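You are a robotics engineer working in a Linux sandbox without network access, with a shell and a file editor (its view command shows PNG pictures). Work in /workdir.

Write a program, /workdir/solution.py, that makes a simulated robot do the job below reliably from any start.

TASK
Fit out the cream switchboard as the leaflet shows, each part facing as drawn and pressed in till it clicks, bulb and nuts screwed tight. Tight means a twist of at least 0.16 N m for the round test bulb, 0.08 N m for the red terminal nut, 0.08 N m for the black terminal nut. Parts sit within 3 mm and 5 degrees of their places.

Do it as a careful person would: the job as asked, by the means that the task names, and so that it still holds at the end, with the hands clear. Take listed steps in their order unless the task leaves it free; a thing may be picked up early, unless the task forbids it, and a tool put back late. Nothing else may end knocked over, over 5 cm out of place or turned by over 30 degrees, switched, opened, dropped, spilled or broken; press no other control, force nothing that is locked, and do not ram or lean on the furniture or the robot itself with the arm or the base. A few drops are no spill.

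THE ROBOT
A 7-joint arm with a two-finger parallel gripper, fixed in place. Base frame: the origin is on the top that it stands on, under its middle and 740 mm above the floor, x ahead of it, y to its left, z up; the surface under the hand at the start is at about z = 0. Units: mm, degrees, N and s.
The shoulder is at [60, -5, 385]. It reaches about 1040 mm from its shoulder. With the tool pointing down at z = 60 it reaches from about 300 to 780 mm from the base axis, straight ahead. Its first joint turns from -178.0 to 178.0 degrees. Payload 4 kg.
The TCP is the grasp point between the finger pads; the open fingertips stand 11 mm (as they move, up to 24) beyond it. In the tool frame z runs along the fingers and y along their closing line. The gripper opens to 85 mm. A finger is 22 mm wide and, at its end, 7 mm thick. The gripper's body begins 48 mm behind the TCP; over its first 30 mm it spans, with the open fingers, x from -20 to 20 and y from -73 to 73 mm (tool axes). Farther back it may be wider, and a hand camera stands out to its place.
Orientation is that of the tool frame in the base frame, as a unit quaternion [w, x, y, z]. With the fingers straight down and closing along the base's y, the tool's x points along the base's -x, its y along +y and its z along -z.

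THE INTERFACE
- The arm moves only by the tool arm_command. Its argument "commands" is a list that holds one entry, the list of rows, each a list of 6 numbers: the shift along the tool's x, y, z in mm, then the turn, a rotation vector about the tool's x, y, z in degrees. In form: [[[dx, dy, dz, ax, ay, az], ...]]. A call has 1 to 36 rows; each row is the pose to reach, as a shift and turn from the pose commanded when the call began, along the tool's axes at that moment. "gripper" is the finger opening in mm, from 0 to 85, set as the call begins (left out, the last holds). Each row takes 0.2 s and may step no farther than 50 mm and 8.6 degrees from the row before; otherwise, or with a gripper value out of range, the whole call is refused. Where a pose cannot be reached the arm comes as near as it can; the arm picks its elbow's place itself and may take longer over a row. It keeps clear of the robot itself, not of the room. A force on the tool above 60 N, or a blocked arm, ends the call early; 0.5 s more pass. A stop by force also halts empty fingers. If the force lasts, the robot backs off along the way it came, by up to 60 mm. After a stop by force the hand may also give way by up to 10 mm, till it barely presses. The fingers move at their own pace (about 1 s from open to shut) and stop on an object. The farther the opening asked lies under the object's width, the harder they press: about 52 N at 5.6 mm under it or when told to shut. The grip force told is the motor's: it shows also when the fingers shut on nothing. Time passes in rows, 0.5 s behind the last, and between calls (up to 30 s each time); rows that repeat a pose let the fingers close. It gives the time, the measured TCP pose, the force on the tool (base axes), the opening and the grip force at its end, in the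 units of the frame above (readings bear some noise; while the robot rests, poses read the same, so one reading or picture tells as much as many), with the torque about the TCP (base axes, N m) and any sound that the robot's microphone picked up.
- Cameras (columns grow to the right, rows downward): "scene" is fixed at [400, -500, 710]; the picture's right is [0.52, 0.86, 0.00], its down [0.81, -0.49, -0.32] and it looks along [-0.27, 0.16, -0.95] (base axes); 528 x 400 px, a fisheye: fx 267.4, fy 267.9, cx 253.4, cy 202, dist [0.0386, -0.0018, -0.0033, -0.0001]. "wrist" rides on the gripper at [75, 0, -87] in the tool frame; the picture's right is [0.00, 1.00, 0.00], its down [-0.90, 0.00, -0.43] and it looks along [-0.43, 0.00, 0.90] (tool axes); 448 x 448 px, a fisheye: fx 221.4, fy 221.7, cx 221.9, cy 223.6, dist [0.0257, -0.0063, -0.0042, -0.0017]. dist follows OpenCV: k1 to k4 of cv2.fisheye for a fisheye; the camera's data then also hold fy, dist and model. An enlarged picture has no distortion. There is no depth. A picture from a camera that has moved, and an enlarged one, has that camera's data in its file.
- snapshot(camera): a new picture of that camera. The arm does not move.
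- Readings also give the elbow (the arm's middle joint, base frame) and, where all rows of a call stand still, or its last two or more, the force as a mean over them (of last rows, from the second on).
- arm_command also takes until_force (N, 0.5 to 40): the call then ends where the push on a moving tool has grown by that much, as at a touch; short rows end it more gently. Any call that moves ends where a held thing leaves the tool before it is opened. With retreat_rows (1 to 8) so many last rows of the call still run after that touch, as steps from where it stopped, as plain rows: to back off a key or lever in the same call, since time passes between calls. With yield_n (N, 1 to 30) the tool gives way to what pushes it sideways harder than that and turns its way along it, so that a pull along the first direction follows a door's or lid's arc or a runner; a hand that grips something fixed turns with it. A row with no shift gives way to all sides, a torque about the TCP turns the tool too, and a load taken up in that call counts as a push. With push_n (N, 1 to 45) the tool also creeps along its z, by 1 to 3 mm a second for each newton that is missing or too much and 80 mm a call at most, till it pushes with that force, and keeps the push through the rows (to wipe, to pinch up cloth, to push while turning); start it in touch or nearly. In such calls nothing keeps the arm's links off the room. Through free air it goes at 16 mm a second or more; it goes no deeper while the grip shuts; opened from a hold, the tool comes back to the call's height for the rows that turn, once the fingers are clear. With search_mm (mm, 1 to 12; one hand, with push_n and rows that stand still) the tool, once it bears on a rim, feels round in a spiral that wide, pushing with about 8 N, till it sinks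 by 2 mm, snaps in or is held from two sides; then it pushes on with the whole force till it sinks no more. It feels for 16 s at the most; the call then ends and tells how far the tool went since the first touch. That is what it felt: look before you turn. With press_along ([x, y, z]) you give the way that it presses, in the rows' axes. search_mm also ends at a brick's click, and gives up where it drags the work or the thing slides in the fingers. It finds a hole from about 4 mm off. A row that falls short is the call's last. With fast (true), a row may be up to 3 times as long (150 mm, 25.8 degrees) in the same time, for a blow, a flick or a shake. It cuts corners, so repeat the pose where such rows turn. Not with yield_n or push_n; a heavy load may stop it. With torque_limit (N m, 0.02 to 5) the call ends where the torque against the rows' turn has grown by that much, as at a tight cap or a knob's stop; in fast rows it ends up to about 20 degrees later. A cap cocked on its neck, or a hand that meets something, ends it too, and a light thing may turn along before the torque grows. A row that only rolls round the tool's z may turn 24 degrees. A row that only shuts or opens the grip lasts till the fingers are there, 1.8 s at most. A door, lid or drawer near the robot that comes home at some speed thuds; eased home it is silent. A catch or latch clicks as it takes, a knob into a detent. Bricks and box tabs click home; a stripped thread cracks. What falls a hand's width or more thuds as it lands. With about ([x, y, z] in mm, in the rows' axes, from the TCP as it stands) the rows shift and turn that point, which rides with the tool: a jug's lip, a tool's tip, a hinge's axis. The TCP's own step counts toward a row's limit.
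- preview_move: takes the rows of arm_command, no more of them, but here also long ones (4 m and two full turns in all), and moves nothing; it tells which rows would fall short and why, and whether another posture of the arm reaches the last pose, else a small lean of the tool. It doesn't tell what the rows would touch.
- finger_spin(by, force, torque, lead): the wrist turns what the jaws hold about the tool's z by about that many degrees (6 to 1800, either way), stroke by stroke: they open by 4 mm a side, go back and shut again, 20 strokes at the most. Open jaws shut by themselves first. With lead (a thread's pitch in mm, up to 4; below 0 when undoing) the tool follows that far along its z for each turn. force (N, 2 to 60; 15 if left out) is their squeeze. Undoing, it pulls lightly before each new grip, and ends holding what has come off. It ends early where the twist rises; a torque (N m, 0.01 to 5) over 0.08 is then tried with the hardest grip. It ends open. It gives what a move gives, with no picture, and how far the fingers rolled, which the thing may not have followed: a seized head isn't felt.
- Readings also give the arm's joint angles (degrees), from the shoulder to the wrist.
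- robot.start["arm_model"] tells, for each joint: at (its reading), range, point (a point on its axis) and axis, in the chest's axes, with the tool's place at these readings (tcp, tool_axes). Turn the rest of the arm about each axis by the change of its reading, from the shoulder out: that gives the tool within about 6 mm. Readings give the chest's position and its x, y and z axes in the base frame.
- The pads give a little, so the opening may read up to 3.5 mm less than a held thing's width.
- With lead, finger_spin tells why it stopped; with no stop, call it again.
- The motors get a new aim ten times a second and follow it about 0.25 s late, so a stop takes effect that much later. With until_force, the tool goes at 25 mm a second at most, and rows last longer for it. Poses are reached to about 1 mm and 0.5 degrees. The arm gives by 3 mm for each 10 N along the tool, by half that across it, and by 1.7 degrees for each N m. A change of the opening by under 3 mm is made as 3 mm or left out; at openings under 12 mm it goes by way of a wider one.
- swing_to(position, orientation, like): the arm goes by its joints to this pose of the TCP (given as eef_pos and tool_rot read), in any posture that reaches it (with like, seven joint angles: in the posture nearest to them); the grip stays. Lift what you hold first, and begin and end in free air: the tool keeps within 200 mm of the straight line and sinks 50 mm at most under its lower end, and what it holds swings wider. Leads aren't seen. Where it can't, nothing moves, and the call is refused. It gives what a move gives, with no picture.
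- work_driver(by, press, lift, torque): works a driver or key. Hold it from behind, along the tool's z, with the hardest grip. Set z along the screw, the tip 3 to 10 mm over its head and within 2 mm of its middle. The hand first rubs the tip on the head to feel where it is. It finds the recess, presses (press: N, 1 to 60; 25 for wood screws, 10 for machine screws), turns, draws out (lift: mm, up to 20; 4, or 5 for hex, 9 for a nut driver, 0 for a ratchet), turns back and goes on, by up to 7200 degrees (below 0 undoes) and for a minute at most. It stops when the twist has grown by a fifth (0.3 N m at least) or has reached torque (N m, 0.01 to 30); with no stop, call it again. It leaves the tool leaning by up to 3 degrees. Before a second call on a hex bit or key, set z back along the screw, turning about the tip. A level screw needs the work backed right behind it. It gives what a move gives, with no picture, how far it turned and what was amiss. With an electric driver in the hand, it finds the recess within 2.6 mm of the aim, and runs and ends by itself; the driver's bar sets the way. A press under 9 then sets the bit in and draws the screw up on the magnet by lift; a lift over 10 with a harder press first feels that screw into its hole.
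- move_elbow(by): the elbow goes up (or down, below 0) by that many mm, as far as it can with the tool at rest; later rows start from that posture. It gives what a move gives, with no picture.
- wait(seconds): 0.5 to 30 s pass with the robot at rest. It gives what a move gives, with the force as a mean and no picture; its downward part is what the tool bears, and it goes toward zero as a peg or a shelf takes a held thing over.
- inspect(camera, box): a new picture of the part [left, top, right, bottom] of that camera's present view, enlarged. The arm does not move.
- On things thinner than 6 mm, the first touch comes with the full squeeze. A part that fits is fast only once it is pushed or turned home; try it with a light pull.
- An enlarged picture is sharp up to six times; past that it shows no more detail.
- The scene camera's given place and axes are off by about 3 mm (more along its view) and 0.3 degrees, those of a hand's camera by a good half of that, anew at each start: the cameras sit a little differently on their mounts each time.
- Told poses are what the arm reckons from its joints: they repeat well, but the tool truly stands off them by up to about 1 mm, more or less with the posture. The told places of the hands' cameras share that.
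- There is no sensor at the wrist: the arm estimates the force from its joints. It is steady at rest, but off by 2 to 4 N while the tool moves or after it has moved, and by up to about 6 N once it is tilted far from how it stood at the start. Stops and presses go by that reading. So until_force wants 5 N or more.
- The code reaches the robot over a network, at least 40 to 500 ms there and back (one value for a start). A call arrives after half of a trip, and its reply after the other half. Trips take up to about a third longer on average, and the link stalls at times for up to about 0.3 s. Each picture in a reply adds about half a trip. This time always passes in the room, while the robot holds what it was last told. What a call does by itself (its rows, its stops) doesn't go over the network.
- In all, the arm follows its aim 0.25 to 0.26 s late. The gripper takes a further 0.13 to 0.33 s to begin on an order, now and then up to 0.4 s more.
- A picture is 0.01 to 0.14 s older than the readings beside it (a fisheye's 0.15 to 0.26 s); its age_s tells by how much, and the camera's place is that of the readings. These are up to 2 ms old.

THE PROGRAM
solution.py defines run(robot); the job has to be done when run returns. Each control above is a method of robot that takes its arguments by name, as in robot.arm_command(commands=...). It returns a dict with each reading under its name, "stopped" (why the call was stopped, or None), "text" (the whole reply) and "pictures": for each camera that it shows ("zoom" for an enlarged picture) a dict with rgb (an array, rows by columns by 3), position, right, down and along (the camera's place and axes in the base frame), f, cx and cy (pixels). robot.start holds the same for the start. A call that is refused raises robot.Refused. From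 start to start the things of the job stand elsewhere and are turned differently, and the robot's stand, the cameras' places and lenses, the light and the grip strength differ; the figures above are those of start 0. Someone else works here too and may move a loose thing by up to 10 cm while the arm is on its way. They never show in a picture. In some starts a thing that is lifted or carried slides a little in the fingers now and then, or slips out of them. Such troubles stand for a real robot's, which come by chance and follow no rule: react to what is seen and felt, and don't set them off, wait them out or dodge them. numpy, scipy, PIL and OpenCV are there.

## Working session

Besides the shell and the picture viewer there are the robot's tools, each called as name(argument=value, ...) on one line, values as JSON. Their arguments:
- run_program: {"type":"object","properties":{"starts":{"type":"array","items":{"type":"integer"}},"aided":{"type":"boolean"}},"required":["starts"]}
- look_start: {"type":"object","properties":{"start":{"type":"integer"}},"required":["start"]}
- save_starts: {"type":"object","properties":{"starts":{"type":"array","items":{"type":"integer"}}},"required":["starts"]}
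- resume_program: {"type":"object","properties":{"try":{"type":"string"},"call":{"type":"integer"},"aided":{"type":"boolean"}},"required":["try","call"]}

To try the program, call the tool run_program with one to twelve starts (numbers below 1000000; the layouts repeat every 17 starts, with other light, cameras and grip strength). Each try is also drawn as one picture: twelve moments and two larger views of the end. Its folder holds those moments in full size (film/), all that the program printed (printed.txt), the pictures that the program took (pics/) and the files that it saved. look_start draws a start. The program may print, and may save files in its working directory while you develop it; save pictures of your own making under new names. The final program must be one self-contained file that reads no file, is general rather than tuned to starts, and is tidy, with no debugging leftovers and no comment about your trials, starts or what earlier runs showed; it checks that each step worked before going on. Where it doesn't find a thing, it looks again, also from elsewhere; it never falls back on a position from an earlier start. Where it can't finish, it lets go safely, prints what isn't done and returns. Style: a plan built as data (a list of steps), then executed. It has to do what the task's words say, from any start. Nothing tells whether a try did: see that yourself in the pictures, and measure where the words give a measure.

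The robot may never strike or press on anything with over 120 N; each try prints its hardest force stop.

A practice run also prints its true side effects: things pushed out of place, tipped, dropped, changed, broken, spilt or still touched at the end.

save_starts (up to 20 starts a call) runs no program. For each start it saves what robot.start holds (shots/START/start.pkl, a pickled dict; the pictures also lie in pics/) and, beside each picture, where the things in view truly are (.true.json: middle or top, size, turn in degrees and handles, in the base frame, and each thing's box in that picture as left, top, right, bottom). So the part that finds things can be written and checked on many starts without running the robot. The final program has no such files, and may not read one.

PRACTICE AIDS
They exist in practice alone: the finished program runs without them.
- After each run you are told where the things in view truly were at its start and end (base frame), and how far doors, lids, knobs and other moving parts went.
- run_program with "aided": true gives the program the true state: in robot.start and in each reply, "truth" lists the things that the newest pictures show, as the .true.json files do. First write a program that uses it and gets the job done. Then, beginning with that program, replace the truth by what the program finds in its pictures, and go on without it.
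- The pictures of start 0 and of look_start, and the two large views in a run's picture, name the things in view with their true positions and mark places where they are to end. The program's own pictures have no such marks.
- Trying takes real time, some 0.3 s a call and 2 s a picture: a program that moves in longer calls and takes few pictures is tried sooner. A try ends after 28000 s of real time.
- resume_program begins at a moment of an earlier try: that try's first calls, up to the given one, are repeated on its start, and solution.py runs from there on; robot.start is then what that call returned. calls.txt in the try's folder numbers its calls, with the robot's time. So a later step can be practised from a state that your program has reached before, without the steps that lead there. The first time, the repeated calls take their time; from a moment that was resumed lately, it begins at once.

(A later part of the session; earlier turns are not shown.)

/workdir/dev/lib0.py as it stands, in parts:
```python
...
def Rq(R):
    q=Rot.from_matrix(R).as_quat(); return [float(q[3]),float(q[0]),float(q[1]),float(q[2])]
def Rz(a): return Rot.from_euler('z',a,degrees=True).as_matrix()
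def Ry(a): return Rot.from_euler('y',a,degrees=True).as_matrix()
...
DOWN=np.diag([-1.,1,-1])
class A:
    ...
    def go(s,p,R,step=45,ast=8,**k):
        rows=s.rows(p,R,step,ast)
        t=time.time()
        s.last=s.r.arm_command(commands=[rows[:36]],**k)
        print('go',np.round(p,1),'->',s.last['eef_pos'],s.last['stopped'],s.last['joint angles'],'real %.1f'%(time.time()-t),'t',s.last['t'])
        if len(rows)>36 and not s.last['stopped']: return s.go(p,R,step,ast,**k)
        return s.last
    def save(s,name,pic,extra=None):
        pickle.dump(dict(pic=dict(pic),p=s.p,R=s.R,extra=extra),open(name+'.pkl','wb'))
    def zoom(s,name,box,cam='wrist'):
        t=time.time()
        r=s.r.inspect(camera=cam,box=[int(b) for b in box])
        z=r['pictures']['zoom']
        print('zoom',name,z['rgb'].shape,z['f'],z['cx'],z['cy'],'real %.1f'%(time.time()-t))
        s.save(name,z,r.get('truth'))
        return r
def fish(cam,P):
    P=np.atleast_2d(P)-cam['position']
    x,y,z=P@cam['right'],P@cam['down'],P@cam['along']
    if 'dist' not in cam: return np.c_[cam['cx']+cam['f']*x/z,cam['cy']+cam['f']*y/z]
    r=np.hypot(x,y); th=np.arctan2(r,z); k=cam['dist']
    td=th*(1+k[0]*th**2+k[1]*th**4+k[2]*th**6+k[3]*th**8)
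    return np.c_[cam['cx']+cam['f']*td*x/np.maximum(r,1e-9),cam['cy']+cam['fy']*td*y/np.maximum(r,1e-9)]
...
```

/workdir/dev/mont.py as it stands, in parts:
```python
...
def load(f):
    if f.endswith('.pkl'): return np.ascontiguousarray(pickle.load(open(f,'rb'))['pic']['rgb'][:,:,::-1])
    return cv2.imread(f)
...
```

View /workdir/tmp/a.png

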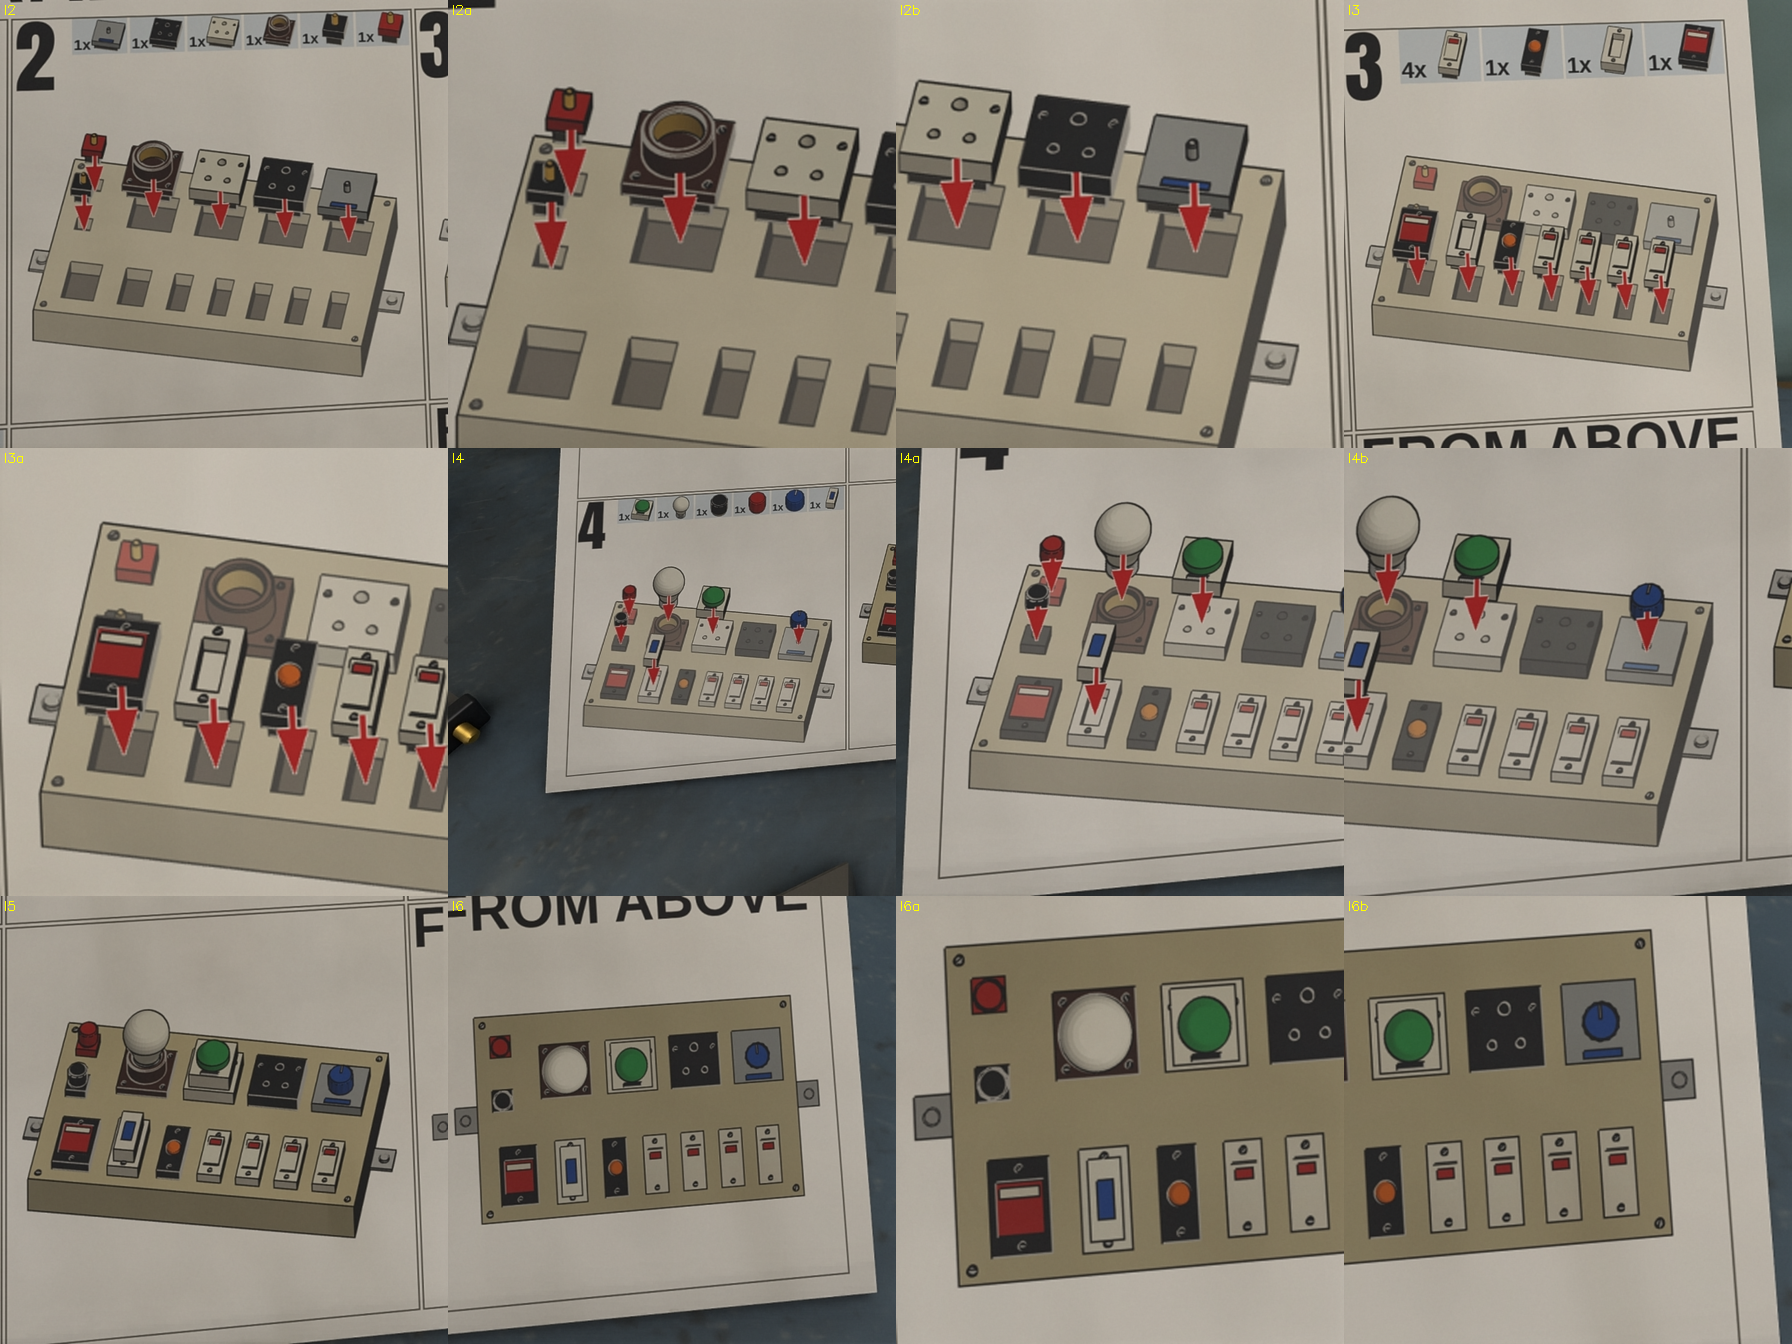

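View /workdir/tmp/c.png

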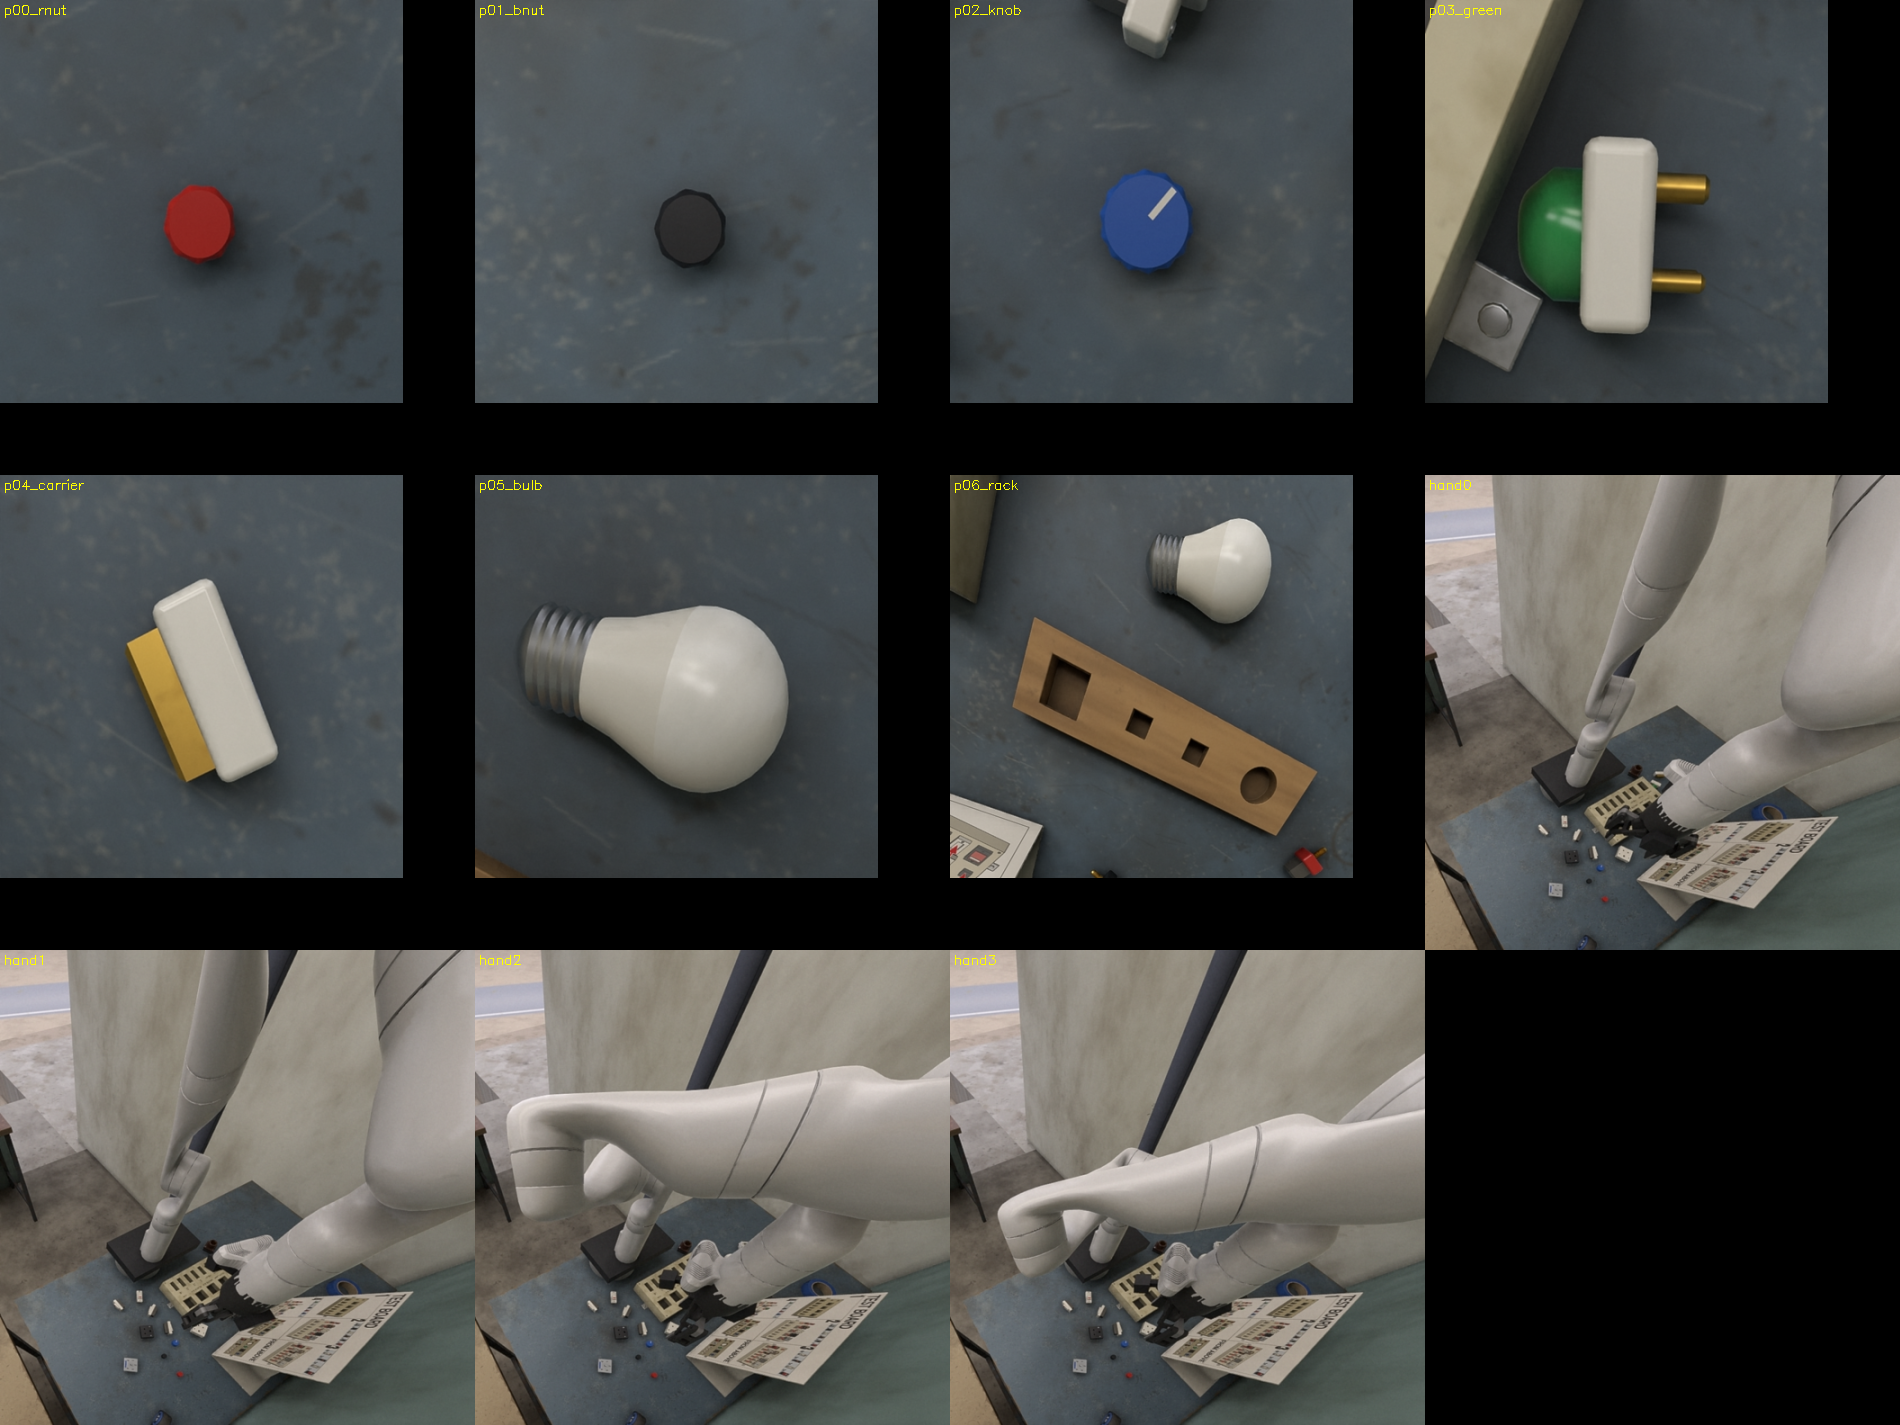

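```bash
cd /workdir
cat > dev/k.py <<'EOF'
import pickle,re,numpy as np,glob
from scipy.spatial.transform import Rotation as Rot
def fk(m,chest,q):
    T=np.eye(4)
    for i in range(7):
        R=Rot.from_rotvec(np.array(m['axis'][i])/np.linalg.norm(m['axis'][i])*np.radians(q[i]-m['at'][i])).as_matrix()
        p=np.array(m['point'][i]); A=np.eye(4); A[:3,:3]=R; A[:3,3]=p-R@p; T=T@A
    E=np.eye(4); E[:3,:3]=np.array(m['tool_axes']).T; E[:3,3]=m['tcp']
    T=T@E; T[:3,3]+=chest; return T
s=pickle.load(open('shots/0/start.pkl','rb')); m=s['arm_model']
for f in ['runs/004_start0/printed.txt','runs/005_start0/printed.txt']:
  for l in open(f):
    if l.startswith(('go','arc')):
        L=re.findall(r'\[[^\]]*\]',l.split('->')[1]); p=np.array(eval(L[0])); q=eval(L[1] if l.startswith('go') else L[2])
        print(np.round(fk(m,[0,0,385],q)[:3,3]-p,1),end=' ')
print()
for k in range(0,17,4):
    m=pickle.load(open(f'shots/{k}/start.pkl','rb'))['arm_model']
    # model at zero angles
    T=np.eye(4); out=[]
    for i in range(7):
        p=np.array(m['point'][i]); a=np.array(m['axis'][i])
        out.append((np.round(T[:3,:3]@p+T[:3,3],1).tolist(),np.round(T[:3,:3]@a,3).tolist()))
        R=Rot.from_rotvec(a/np.linalg.norm(a)*np.radians(-m['at'][i])).as_matrix(); A=np.eye(4); A[:3,:3]=R; A[:3,3]=p-R@p; T=T@A
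    print(out, np.round(fk(m,[0,0,0],np.zeros(7)),3).tolist(),m['range'])
EOF
python3 dev/k.py; python3 -c "
import cv2
a=cv2.imread('shots/13/pics/000_scene.png')[:220,130:400]; b=cv2.imread('shots/12/pics/000_scene.png')[:220,60:330]
cv2.imwrite('tmp/a.png',cv2.resize(cv2.convertScaleAbs(cv2.hconcat([a,b]),alpha=1.8),None,fx=3,fy=3,interpolation=cv2.INTER_CUBIC))"
```

```text
[0.3 0.1 0.3] [ 0.4 -0.   0.4] [0.4 0.2 0.4] [ 0.1 -0.4  0. ] [0.4 0.1 0.3] [ 0.8 -0.3 -0.2] [0.1 0.3 0.7] [0.3 0.4 0.1] [0.5 0.4 0.8] [-0.5 -0.   0.1] [0.4 0.2 0.2] [-0.3  0.1 -0.2] [-0.7  0.3 -0.3] [ 0.4 -0.2  0.4] [-0.3  0.2  0. ] [ 0.2 -0.1  0.3] [ 0.3 -0.1  0.1] [-0.5 -0.1  0.4] [ 0.1 -0.3  0.1] [-0.2  0.2 -0.3] [0.3 0.6 0.5] [ 0.3 -0.2  0.1] [ 0.4 -0.2  0.3] [0.2 0.1 0.8] [-0.1  0.4 -0.2] [-0.1  0.   0.6] [-0.1 -0.   0.4] [0.7 0.7 0.8] [0.1 0.3 0. ] [-0.1 -0.5 -0. ] [-0.1  0.3  0.8] [0.4 0.4 0.5] 
[([60.0, 0.0, -128.3], [0.0, 0.0, 1.0]), ([60.0, -5.4, -0.0], [-0.0, 1.0, 0.0]), ([59.9, -11.8, 210.4], [-0.0, -0.0, -1.0]), ([60.0, -5.4, 420.7], [0.0, 1.0, -0.0]), ([60.0, 1.0, 629.2], [-0.0, -0.0, -1.0]), ([59.9, 1.2, 735.2], [0.0, 1.0, -0.0]), ([60.0, 1.3, 902.7], [0.0, -0.0, -1.0])] [[-1.0, -0.0, -0.0, 59.95], [0.0, -1.0, 0.0, 1.258], [-0.0, 0.0, 1.0, 1044.656], [0.0, 0.0, 0.0, 1.0]] [[-175.0, 175.0], [-126.0, 126.0], [-175.0, 175.0], [2.0, 145.0], [-175.0, 175.0], [-117.0, 117.0], [-175.0, 175.0]]
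[([60.0, 0.0, -128.3], [0.0, 0.0, 1.0]), ([60.0, -5.3, 0.0], [-0.0, 1.0, 0.0]), ([60.0, -11.8, 210.4], [-0.0, -0.0, -1.0]), ([59.9, -5.4, 420.8], [-0.0, 1.0, 0.0]), ([60.0, 0.9, 629.3], [0.0, 0.0, -1.0]), ([59.9, 1.1, 735.2], [-0.0, 1.0, 0.0]), ([59.9, 1.2, 902.7], [0.0, 0.0, -1.0])] [[-1.0, 0.0, -0.0, 59.912], [-0.0, -1.0, -0.0, 1.248], [-0.0, -0.0, 1.0, 1044.688], [0.0, 0.0, 0.0, 1.0]] [[-175.0, 175.0], [-126.0, 126.0], [-175.0, 175.0], [2.0, 145.0], [-175.0, 175.0], [-117.0, 117.0], [-175.0, 175.0]]
[([60.0, 0.0, -128.3], [0.0, 0.0, 1.0]), ([60.0, -5.4, 0.0], [-0.0, 1.0, 0.0]), ([60.0, -11.8, 210.4], [0.0, 0.0, -1.0]), ([60.0, -5.4, 420.8], [-0.0, 1.0, 0.0]), ([60.0, 1.0, 629.2], [0.0, 0.0, -1.0]), ([60.0, 1.2, 735.2], [-0.0, 1.0, 0.0]), ([60.1, 1.3, 902.6], [0.0, 0.0, -1.0])] [[-1.0, 0.0, -0.0, 60.073], [-0.0, -1.0, -0.0, 1.349], [-0.0, -0.0, 1.0, 1044.709], [0.0, 0.0, 0.0, 1.0]] [[-175.0, 175.0], [-126.0, 126.0], [-175.0, 175.0], [2.0, 145.0], [-175.0, 175.0], [-117.0, 117.0], [-175.0, 175.0]]
[([60.0, 0.0, -128.3], [0.0, 0.0, 1.0]), ([60.0, -5.4, 0.0], [-0.0, 1.0, 0.0]), ([60.0, -11.7, 210.4], [0.0, -0.0, -1.0]), ([60.0, -5.4, 420.8], [0.0, 1.0, 0.0]), ([59.9, 1.0, 629.2], [0.0, -0.0, -1.0]), ([59.9, 1.2, 735.1], [0.0, 1.0, -0.0]), ([59.9, 1.3, 902.6], [-0.0, 0.0, -1.0])] [[-1.0, 0.0, 0.0, 59.929], [-0.0, -1.0, -0.0, 1.287], [0.0, -0.0, 1.0, 1044.588], [0.0, 0.0, 0.0, 1.0]] [[-175.0, 175.0], [-126.0, 126.0], [-175.0, 175.0], [2.0, 145.0], [-175.0, 175.0], [-117.0, 117.0], [-175.0, 175.0]]
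[([60.0, 0.0, -128.3], [0.0, 0.0, 1.0]), ([60.0, -5.4, 0.0], [0.0, 1.0, 0.0]), ([60.0, -11.8, 210.3], [0.0, 0.0, -1.0]), ([59.9, -5.4, 420.8], [0.0, 1.0, -0.0]), ([59.9, 1.1, 629.3], [0.0, -0.0, -1.0]), ([59.9, 1.2, 735.1], [0.0, 1.0, -0.0]), ([59.8, 1.4, 902.6], [-0.0, -0.0, -1.0])] [[-1.0, -0.0, 0.0, 59.809], [0.0, -1.0, 0.0, 1.447], [0.0, 0.0, 1.0, 1044.644], [0.0, 0.0, 0.0, 1.0]] [[-175.0, 175.0], [-126.0, 126.0], [-175.0, 175.0], [2.0, 145.0], [-175.0, 175.0], [-117.0, 117.0], [-175.0, 175.0]]
```

View /workdir/tmp/a.png

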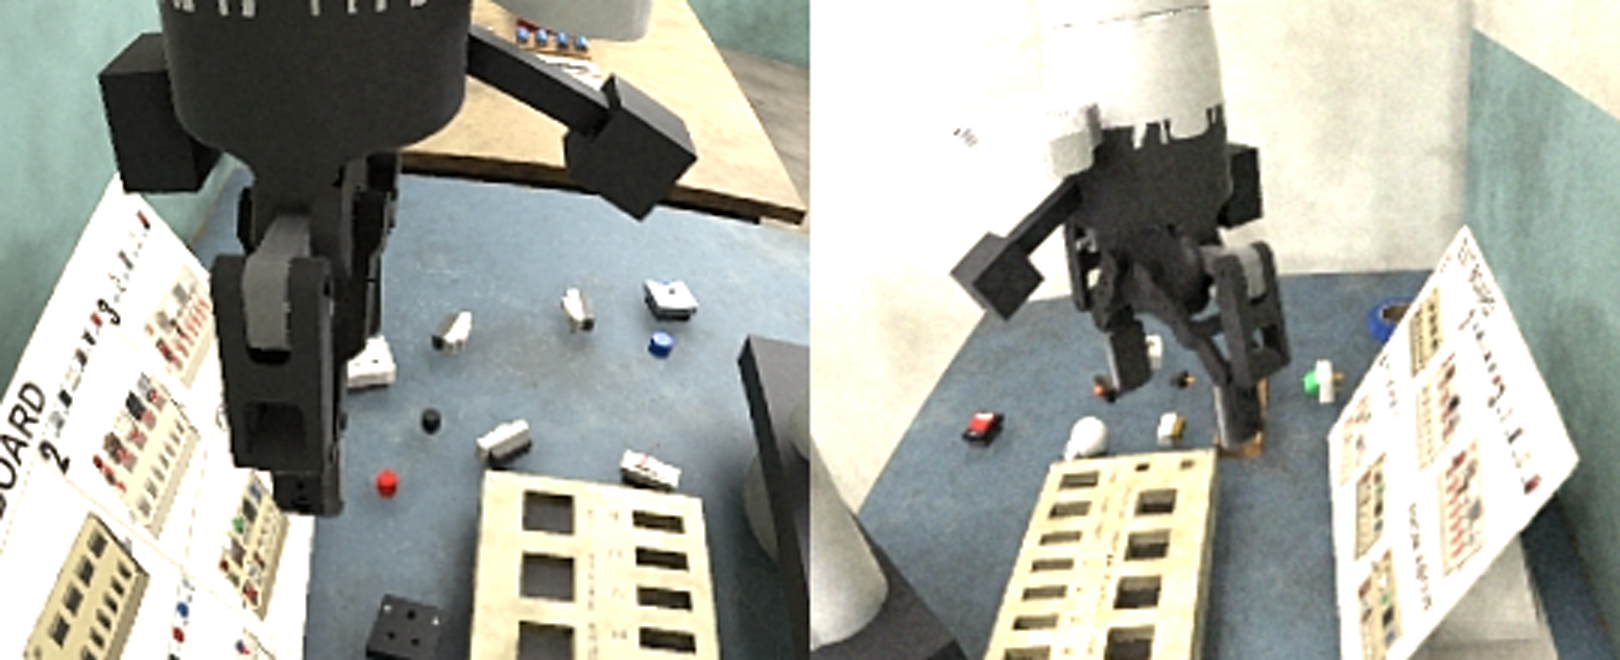

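```bash
cd /workdir && cat >> dev/lib0.py <<'EOF'
SH=np.array([60.,0,385]); LA,LB,LC=420.8,314.4,309.5
LO=np.array([-175,-126,-175,2,-175,-117,-175.]); HI=np.array([175,126,175,145,175,117,175.])
def _rz(a):
    c,s=np.cos(a),np.sin(a); o,z=np.ones_like(c),np.zeros_like(c)
    return np.stack([c,-s,z,s,c,z,z,z,o],-1).reshape(c.shape+(3,3))
def _ry(a):
    c,s=np.cos(a),np.sin(a); o,z=np.ones_like(c),np.zeros_like(c)
    return np.stack([c,z,s,z,o,z,-s,z,c],-1).reshape(c.shape+(3,3))
def ik(p,R,psi):
    psi=np.radians(np.asarray(psi,float))
    w=np.asarray(p)-LC*R[:,2]-SH; d=np.linalg.norm(w); u=w/d
    c4=(d*d-LA*LA-LB*LB)/(2*LA*LB)
    if abs(c4)>1: return np.zeros((0,7))
    along=(d*d+LA*LA-LB*LB)/(2*d); h=np.sqrt(LA*LA-along*along)
    side=np.cross([0,0,1],u); side/=np.linalg.norm(side); up=np.cross(u,side)
    e=along*u+h*(np.cos(psi)[:,None]*up+np.sin(psi)[:,None]*side)
    q1=np.arctan2(e[:,1],e[:,0]); q2=np.arccos(e[:,2]/LA)
    A2=_rz(q1)@_ry(q2); f=np.einsum('nji,nj->ni',A2,w-e)
    q3=-np.arctan2(f[:,1],f[:,0]); q4=np.full_like(q1,np.arccos(c4))
    M=np.swapaxes(A2@_rz(-q3)@_ry(q4),1,2)@R@np.diag([-1.,-1,1])
    q6=np.arccos(np.clip(M[:,2,2],-1,1)); q5=-np.arctan2(M[:,1,2],M[:,0,2]); q7=-np.arctan2(M[:,2,1],-M[:,2,0])
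    Q=np.degrees(np.c_[q1,q2,q3,q4,q5,q6,q7]); F=Q.copy(); F[:,5]*=-1; F[:,[4,6]]=(F[:,[4,6]]+360)%360-180
    return np.r_[Q,F]
def _swing(s,p,R,psi=np.arange(-50,51,10)):
    Q=ik(p,R,psi)
    if not len(Q): print('no ik',p); return None
    mg=np.minimum(Q-LO,HI-Q).min(1); cost=np.abs(Q-np.array(s.last['joint angles'])).max(1)*0.05-np.minimum(mg,25)-np.minimum(np.abs(Q[:,5]),25)+np.abs(np.r_[psi,psi])*0.1+(Q[:,5]<0)*20+(mg<1)*1000
    q=Q[np.argmin(cost)]; t0=s.last['t']; q0=s.last['joint angles']; t=time.time()
    try: s.last=s.r.swing_to(position=[float(x) for x in p],orientation=Rq(R),like=[float(x) for x in q])
    except s.r.Refused as e: print('refused',p,np.round(q),e); return None
    print('swing',np.round(p),np.round(q),'->',np.round(s.p-p,1),np.round(np.array(s.last['joint angles'])-q,1),'dq %.0f dt %.1f real %.1f'%(np.abs(q-q0).max(),s.last['t']-t0,time.time()-t),s.last['stopped'])
    return s.last
A.swing=_swing
def aim(P,az,el,dist,off=18):
    """camera at azimuth az / elevation el from P; P is seen off degrees above the optical axis"""
    R=Rz(az+180)@DOWN@Ry(-(90-el)+(25.5-off))
    c=np.array(P,float)+dist*np.array([np.cos(np.radians(el))*np.cos(np.radians(az)),np.cos(np.radians(el))*np.sin(np.radians(az)),np.sin(np.radians(el))])
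    return c-R@[75,0,-87],R
EOF
cat > dev/e4.py <<'EOF'
def run(robot):
    a=A(robot); a.init()
    r=a.swing([400,-250,300],Rz(180)@DOWN); print(r['text'])
    a.swing([300,450,300],Rz(180)@DOWN)
    a.swing([300,450,250],Rz(90)@DOWN)
    a.swing([300,450,250],Rz(20)@DOWN)
    a.swing([300,450,250],Rz(-90)@DOWN@Ry(40))
    a.swing([205,20,200],Rz(-90)@DOWN@Ry(45))
    a.swing([205,20,200],Rz(90)@DOWN@Ry(45))
    a.swing([205,20,200],Rz(180)@DOWN@Ry(-30))
    a.swing([350,-200,200],Rz(180)@DOWN)
    a.swing([350,-200,205],Rz(180)@DOWN)
EOF
cat dev/lib0.py dev/e4.py > solution.py
cd dev && python3 -c "
from lib0 import *
print(np.round(ik([503.0, 205.4, 347.0],DOWN,np.arange(-40,0,5)),1))
for el in (90,60,40):
  p,R=aim([400,0,0],180,el,250); print(p,R[:,2], R@[-0.43,0,0.9])
"
```

```text
[[  -9.8   39.   -63.1   82.1   34.8   79.9  126. ]
 [  -7.5   36.6  -57.2   82.1   30.9   77.8  129.2]
 [  -4.7   34.4  -50.7   82.1   26.8   76.   132.5]
 [  -1.3   32.3  -43.7   82.1   22.5   74.5  136. ]
 [   2.8   30.5  -36.    82.1   18.2   73.2  139.7]
 [   7.6   29.1  -27.7   82.1   13.7   72.2  143.4]
 [  13.    28.   -18.9   82.1    9.2   71.4  147.3]
 [  18.8   27.3   -9.6   82.1    4.6   71.   151.2]
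 [  -9.8   39.   -63.1   82.1 -145.2  -79.9  -54. ]
 [  -7.5   36.6  -57.2   82.1 -149.1  -77.8  -50.8]
 [  -4.7   34.4  -50.7   82.1 -153.2  -76.   -47.5]
 [  -1.3   32.3  -43.7   82.1 -157.5  -74.5  -44. ]
 [   2.8   30.5  -36.    82.1 -161.8  -73.2  -40.3]
 [   7.6   29.1  -27.7   82.1 -166.3  -72.2  -36.6]
 [  13.    28.   -18.9   82.1 -170.8  -71.4  -32.7]
 [  18.8   27.3   -9.6   82.1 -175.4  -71.   -28.8]]
[ 4.63002586e+02 -1.54311830e-14  1.53954833e+02] [-1.30526192e-01  3.19696967e-17 -9.91444861e-01] [ 3.08847717e-01 -7.56458737e-17 -9.48426638e-01]
[ 3.77584424e+02 -9.81785220e-15  1.64830089e+02] [ 3.82683432e-01 -9.37304081e-17 -9.23879533e-01] [ 7.41683288e-01 -1.81660013e-16 -6.66937703e-01]
[ 3.22561038e+02 -4.48627138e-15  1.47223040e+02] [ 6.75590208e-01 -1.65471877e-16 -7.37277337e-01] [ 9.25060442e-01 -2.26574462e-16 -3.73045814e-01]
```

run_program(starts=[0])

```text
start 0: the program ran to its end; ended at 60 s after 10 calls; force stops 0; side effects: none; picture: runs/006_start0/film.png
truly, at the start (base frame, mm): red terminal middle [421.0, 619.0, 10.0], turned -23.0 degrees; black terminal middle [517.0, 466.0, 10.0], turned 70.0 degrees; bulb holder middle [127.0, 333.0, 22.0], turned -67.0 degrees; white socket middle [418.0, -5.0, 15.0], turned -150.0 degrees; black socket middle [316.0, -193.0, 15.0], turned -28.0 degrees; fan regulator middle [391.0, -324.0, 19.0], turned -37.0 degrees; main switch middle [433.0, 176.0, 16.0], turned 74.0 degrees; fuse base middle [276.0, 591.0, 14.0], turned -38.0 degrees; pilot lamp middle [440.0, 248.0, 12.0], turned 22.0 degrees; piano switch middle [348.0, -103.0, 12.0], turned -119.0 degrees; piano switch middle [252.0, -111.0, 12.0], turned 29.0 degrees; piano switch middle [170.0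, -121.0, 16.0], turned -123.0 degrees; piano switch middle [154.0, -218.0, 12.0], turned 95.0 degrees; fuse carrier middle [201.0, 428.0, 10.0], turned -33.0 degrees; regulator knob middle [414.0, -117.0, 9.0], turned 40.0 degrees; red terminal nut middle [518.0, -183.0, 10.0], turned 167.0 degrees
truly, at the end (base frame, mm): red terminal middle [421.0, 619.0, 10.0], turned -23.0 degrees; black terminal middle [517.0, 466.0, 10.0], turned 70.0 degrees; bulb holder middle [127.0, 333.0, 22.0], turned -67.0 degrees; white socket middle [418.0, -5.0, 15.0], turned -150.0 degrees; black socket middle [316.0, -193.0, 15.0], turned -28.0 degrees; fan regulator middle [391.0, -324.0, 19.0], turned -37.0 degrees; main switch middle [433.0, 176.0, 16.0], turned 74.0 degrees; pilot lamp middle [440.0, 248.0, 12.0], turned 22.0 degrees; piano switch middle [348.0, -103.0, 12.0], turned -119.0 degrees; piano switch middle [252.0, -111.0, 12.0], turned 29.0 degrees; piano switch middle [170.0, -121.0, 16.0], turned -123.0 degrees; piano switch middle [154.0, -218.0, 12.0], turned 95.0 degrees; fuse carrier middle [201.0, 428.0, 10.0], turned -33.0 degrees; regulator knob middle [414.0, -117.0, 9.0], turned 40.0 degrees; red terminal nut middle [518.0, -183.0, 10.0], turned 167.0 degrees; black terminal nut middle [432.0, -191.0, 10.0], turned 156.0 degrees
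swing [ 400 -250  300] [-36.  22.  -0. 100.   0.  58.  36.] -> [-0.1  0.   0. ] [ 0.6 -0.1  1.1  0.1 -0.5 -0.1  0.9] dq 103 dt 5.9 real 2.3 None
t: 5.9
eef_pos: [399.9, -250.0, 300.0]
tool_rot: [0.001, 1.0, 0.002, 0.001]
wrist_force: [0.4, 1.1, -0.3]
torque: [-0.15, -0.02, -0.05]
finger_gap: 85.1
finger_force: 0.2
joint angles: [-35.7, 21.6, 1.1, 100.4, -0.5, 57.9, 37.2]
elbow: [183.0, -94.8, 775.8]
chest position: [0.0, 0.1, 384.9]
chest axes: [[1.0, 0.0, 0.0], [0.0, 1.0, 0.0], [0.0, 0.0, 1.0]]
swing [300 450 300] [ 62.  32.  -0.  82.   0.  65. -62.] -> [-0.4  0.1 -0.3] [-0.8  0.1 -1.3  0.   0.8  0.  -0.8] dq 99 dt 5.7 real 2.4 None
swing [300 450 250] [  72.   36.   16.   87.  -11.   58. -143.] -> [0.4 0.3 0.3] [ 0.3 -0.3  0.7  0.2 -0.3  0.4  0.3] dq 80 dt 4.8 real 2.0 None
swing [300 450 250] [ 62.  35.   0.  87.  -0.  58. 138.] -> [ 0.1 -0.1 -0.1] [-0.9  0.  -1.5  0.1  1.2 -0.2 -1. ] dq 281 dt 14.8 real 5.6 None
swing [300 450 250] [ 46.  27.  -0. 123. -93.  26. 129.] -> [ 0.1 -0.2 -0.3] [-0.6 -0.  -0.5  0.   0.2 -0.2 -0.1] dq 94 dt 5.4 real 2.5 None
swing [205  20 200] [-67.  35. -17. 144. -27.  41. 166.] -> [0.  0.3 0.1] [-1.1  0.6 -1.3 -0.5  1.2 -0.5 -1.4] dq 112 dt 5.8 real 2.6 None
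swing [205  20 200] [ 35.  39. -33. 138.  39.  62. 165.] -> [-0.1  0.1  0. ] [-1.5  1.6 -1.7 -0.9  1.2  1.  -1.2] dq 103 dt 5.4 real 2.3 None
swing [205  20 200] [  4.  27.  -0. 133.  -2.  51.  -2.] -> [0.  0.5 0.3] [ 0.5 -0.2  1.1  0.1 -0.4  0.   1. ] dq 165 dt 9.1 real 3.6 None
swing [ 350 -200  200] [-35.  24.   0. 121.  -0.  35.  35.] -> [ 0.1 -0.6  0.1] [ 0.4  0.   1.3 -0.1 -1.5  0.2  2.1] dq 39 dt 2.5 real 1.3 None
swing [ 350 -200  205] [-35.  24.   0. 121.  -0.  36.  35.] -> [ 0.2 -0.1  0.4] [ 0.6 -0.   1.4 -0.1 -1.3  0.2  1.8] dq 2 dt 0.8 real 0.3 None
```

```bash
cd /workdir
python3 -c "import matplotlib; print(matplotlib.__version__)"; python3 -c "import torch" ; python3 -c "import sklearn"; python3 -c "import numba"; cat > dev/ov.py <<'EOF'
import pickle,json,numpy as np,cv2
from lib0 import *
tiles=[]
X,Y=np.meshgrid(np.arange(900,-300,-4.),np.arange(950,-850,-4.),indexing='ij')
P=np.c_[X.ravel(),Y.ravel(),np.zeros(X.size)]
for s in range(17):
    st=pickle.load(open(f'../shots/{s}/start.pkl','rb')); out=np.zeros(X.shape+(3,),np.uint8)
    for c in ('wrist','scene'):
        cam=st['pictures'][c]; uv=fish(cam,P).astype(np.float32).reshape(X.shape+(2,))
        im=cv2.remap(cam['rgb'],uv[...,0],uv[...,1],cv2.INTER_LINEAR); m=im.sum(2)>20; out[m]=im[m]
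    out=np.ascontiguousarray(out[...,::-1]); L=[]
    for c in ('scene','wrist'):
        for t in json.load(open(f'../shots/{s}/pics/000_{c}.true.json'))['things']:
            x,y,_=t['centre']; cv2.circle(out,(int((950-y)/4),int((900-x)/4)),2,(255,0,255),-1); L.append((np.hypot(x-60,y),np.degrees(np.arctan2(y,x-60))))
    L=np.array(L); print(s,np.round(L.min(0)),np.round(L.max(0)))
    cv2.circle(out,(int(950/4),int(840/4)),3,(0,255,255),-1); cv2.putText(out,str(s),(5,20),0,0.7,(0,255,255),2); tiles.append(out)
tiles=tiles[:16]
cv2.imwrite('../tmp/a.png',np.vstack([np.hstack(tiles[i:i+4]) for i in range(0,16,4)]))
EOF
cd dev && python3 ov.py
```

```text
0 [164. -67.] [717.  79.]
1 [ 248. -111.] [676.  43.]
2 [ 258. -125.] [627.  46.]
3 [146. -74.] [743.  88.]
4 [106. -56.] [761.  89.]
5 [168. -67.] [691.  92.]
6 [127. -60.] [702.  91.]
7 [207. -88.] [609.  89.]
8 [ 158. -108.] [688.  29.]
9 [ 150. -116.] [644.  39.]
10 [190. -59.] [709.  83.]
11 [ 135. -119.] [635.  40.]
12 [ 216. -110.] [636.  46.]
13 [151. -71.] [751.  83.]
14 [214. -59.] [677. 100.]
15 [246. -87.] [666.  87.]
16 [133. -54.] [697.  85.]Traceback (most recent call last):
  File "<string>", line 1, in <module>
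    import matplotlib; print(matplotlib.__version__)
    ^^^^^^^^^^^^^^^^^
ModuleNotFoundError: No module named 'matplotlib'
Traceback (most recent call last):
  File "<string>", line 1, in <module>
    import torch
ModuleNotFoundError: No module named 'torch'
Traceback (most recent call last):
  File "<string>", line 1, in <module>
    import sklearn
ModuleNotFoundError: No module named 'sklearn'
Traceback (most recent call last):
  File "<string>", line 1, in <module>
    import numba
ModuleNotFoundError: No module named 'numba'
```

View /workdir/tmp/a.png

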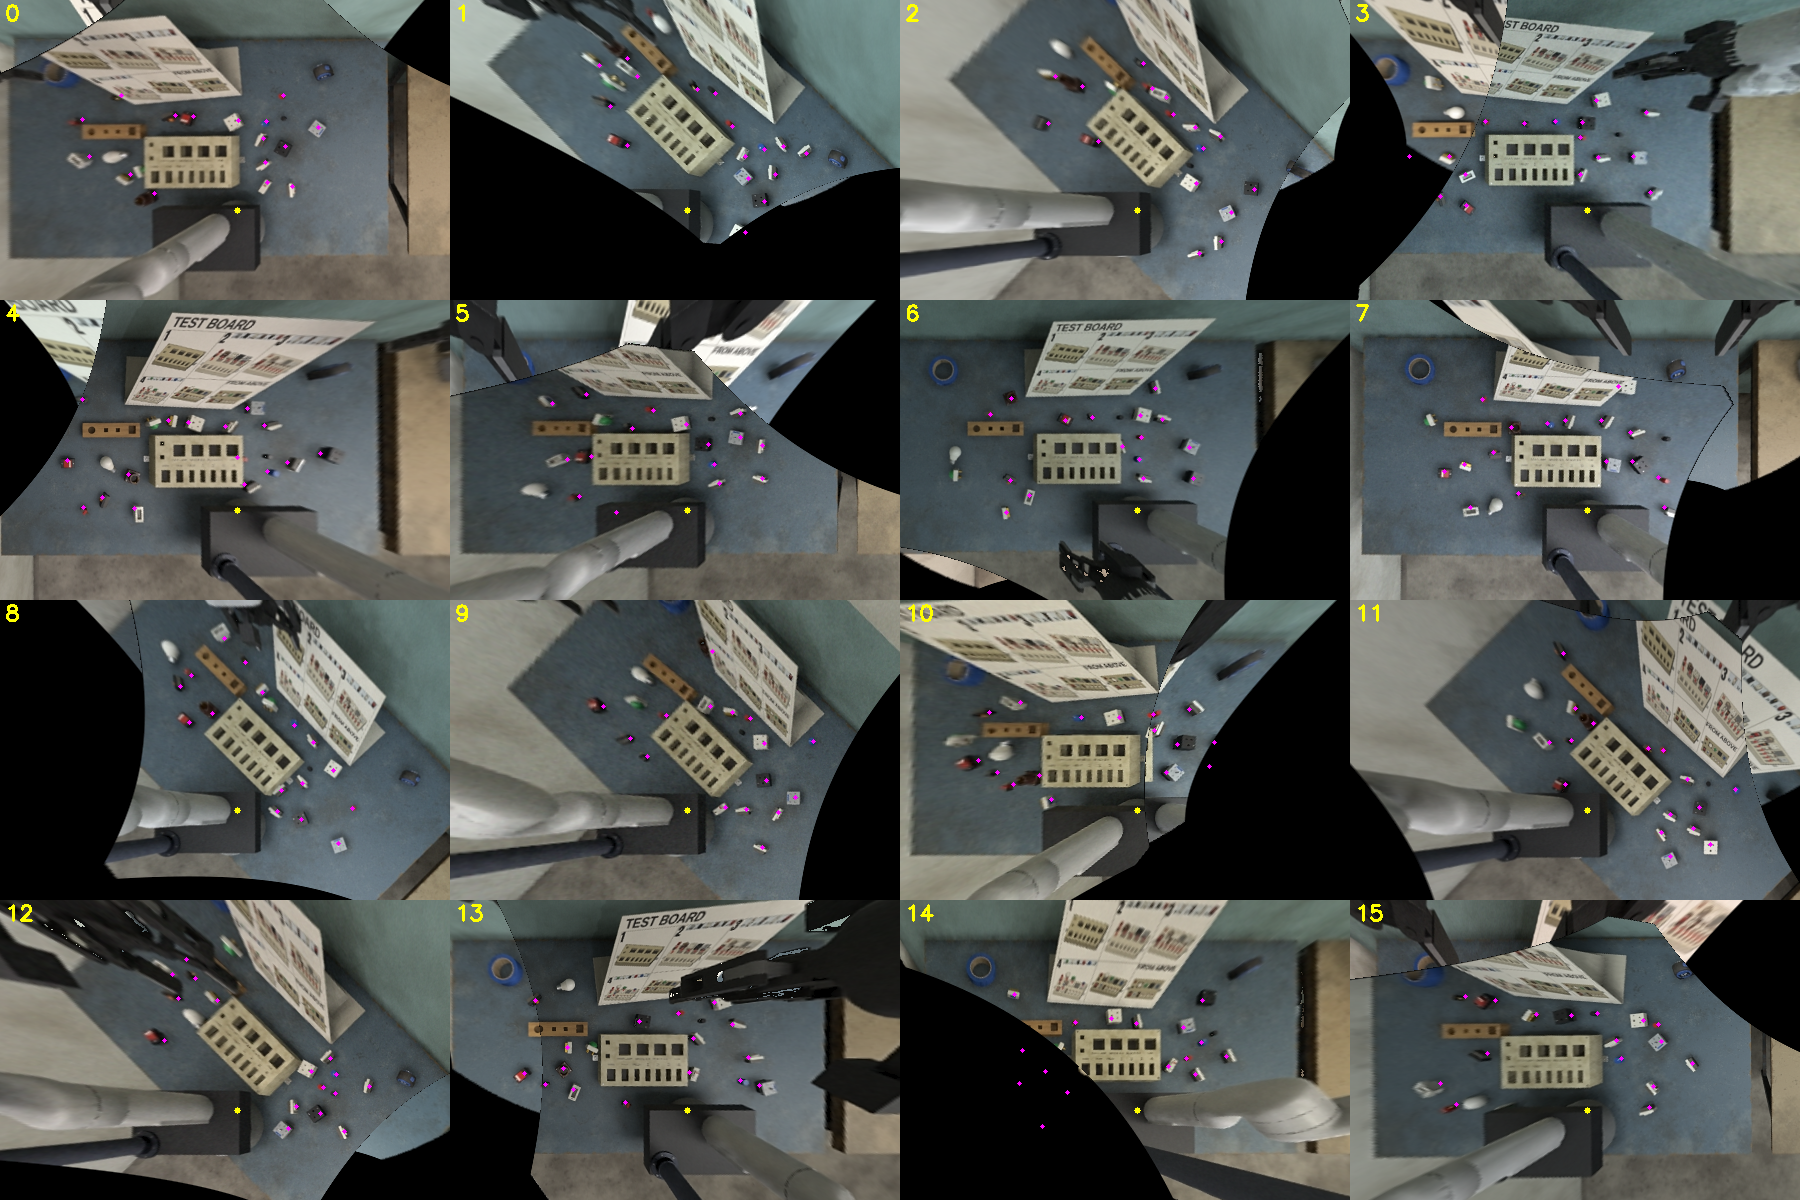

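```bash
cd /workdir && cat > dev/e5.py <<'EOF'
def run(robot):
    a=A(robot); a.init()
    T=[(t['name'].replace(' ','_')+'%d'%i,t['centre']) for i,t in enumerate(robot.start['truth'])]+[('green',[232,344,19]),('bulb',[291,455,20]),('bnut',[432,-191,10]),('rack',[386,450,15])]
    def shoot(tag,C,rad):
        r=robot.snapshot(camera='wrist'); a.save('f_'+tag,r['pictures']['wrist'])
        for n,c in T:
            if np.hypot(c[0]-C[0],c[1]-C[1])<rad:
                uv=fish(a.cam(),np.array(c,float))[0]
                if np.hypot(*(uv-223))<195 and (uv[1]<235 or (abs(uv[0]-222)<55 and uv[1]<320)): a.zat('m_%s_%s'%(n,tag),c,115 if n=='rack' else 45)
    def board(tag):
        for i,(x,y) in enumerate([(266,60),(266,236)]): a.zat('b_%s_%d'%(tag,i),[x,y,40],110)
    def to(P,az,el,d):
        p,R=aim(P,az,el,d)
        if a.p[2]<300: a.go(a.p+[0,0,90],a.R)
        if a.swing(p+[0,0,90],R) is None: return False
        a.go(p,R); a.go(p,R); robot.wait(seconds=0.5); a.last=robot.wait(seconds=0.5); return True
    for az,el,d in [(180,90,400),(90,90,400),(0,90,400),(-90,90,400),(-90,55,380),(90,55,380),(0,60,400)]:
        if to([266,148,40],az,el,d): tag='B%d_%d'%(az,el); board(tag); shoot(tag,[400,200],170)
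    for az,el,d in [(0,45,330),(-90,40,330),(90,45,330),(-160,45,330),(-45,28,400)]:
        if to([340,-170,15],az,el,d): shoot('R%d_%d'%(az,el),[340,-170],260)
    for az,el,d in [(0,50,330),(-90,45,330),(90,40,330),(160,45,330),(60,28,380)]:
        if to([290,470,15],az,el,d): shoot('L%d_%d'%(az,el),[290,470],260)
    to([266,148,40],0,75,260)
    for g in (85,60,40,20,0):
        a.go(a.p,a.R,gripper=g); a.last=robot.wait(seconds=1.5); print(a.last['finger_gap'])
        r=robot.inspect(camera='wrist',box=[100,200,345,400]); a.save('g_%d'%g,r['pictures']['zoom'],a.last['finger_gap'])
EOF
cat dev/lib0.py dev/e5.py > solution.py
```

```text
(no output)
```

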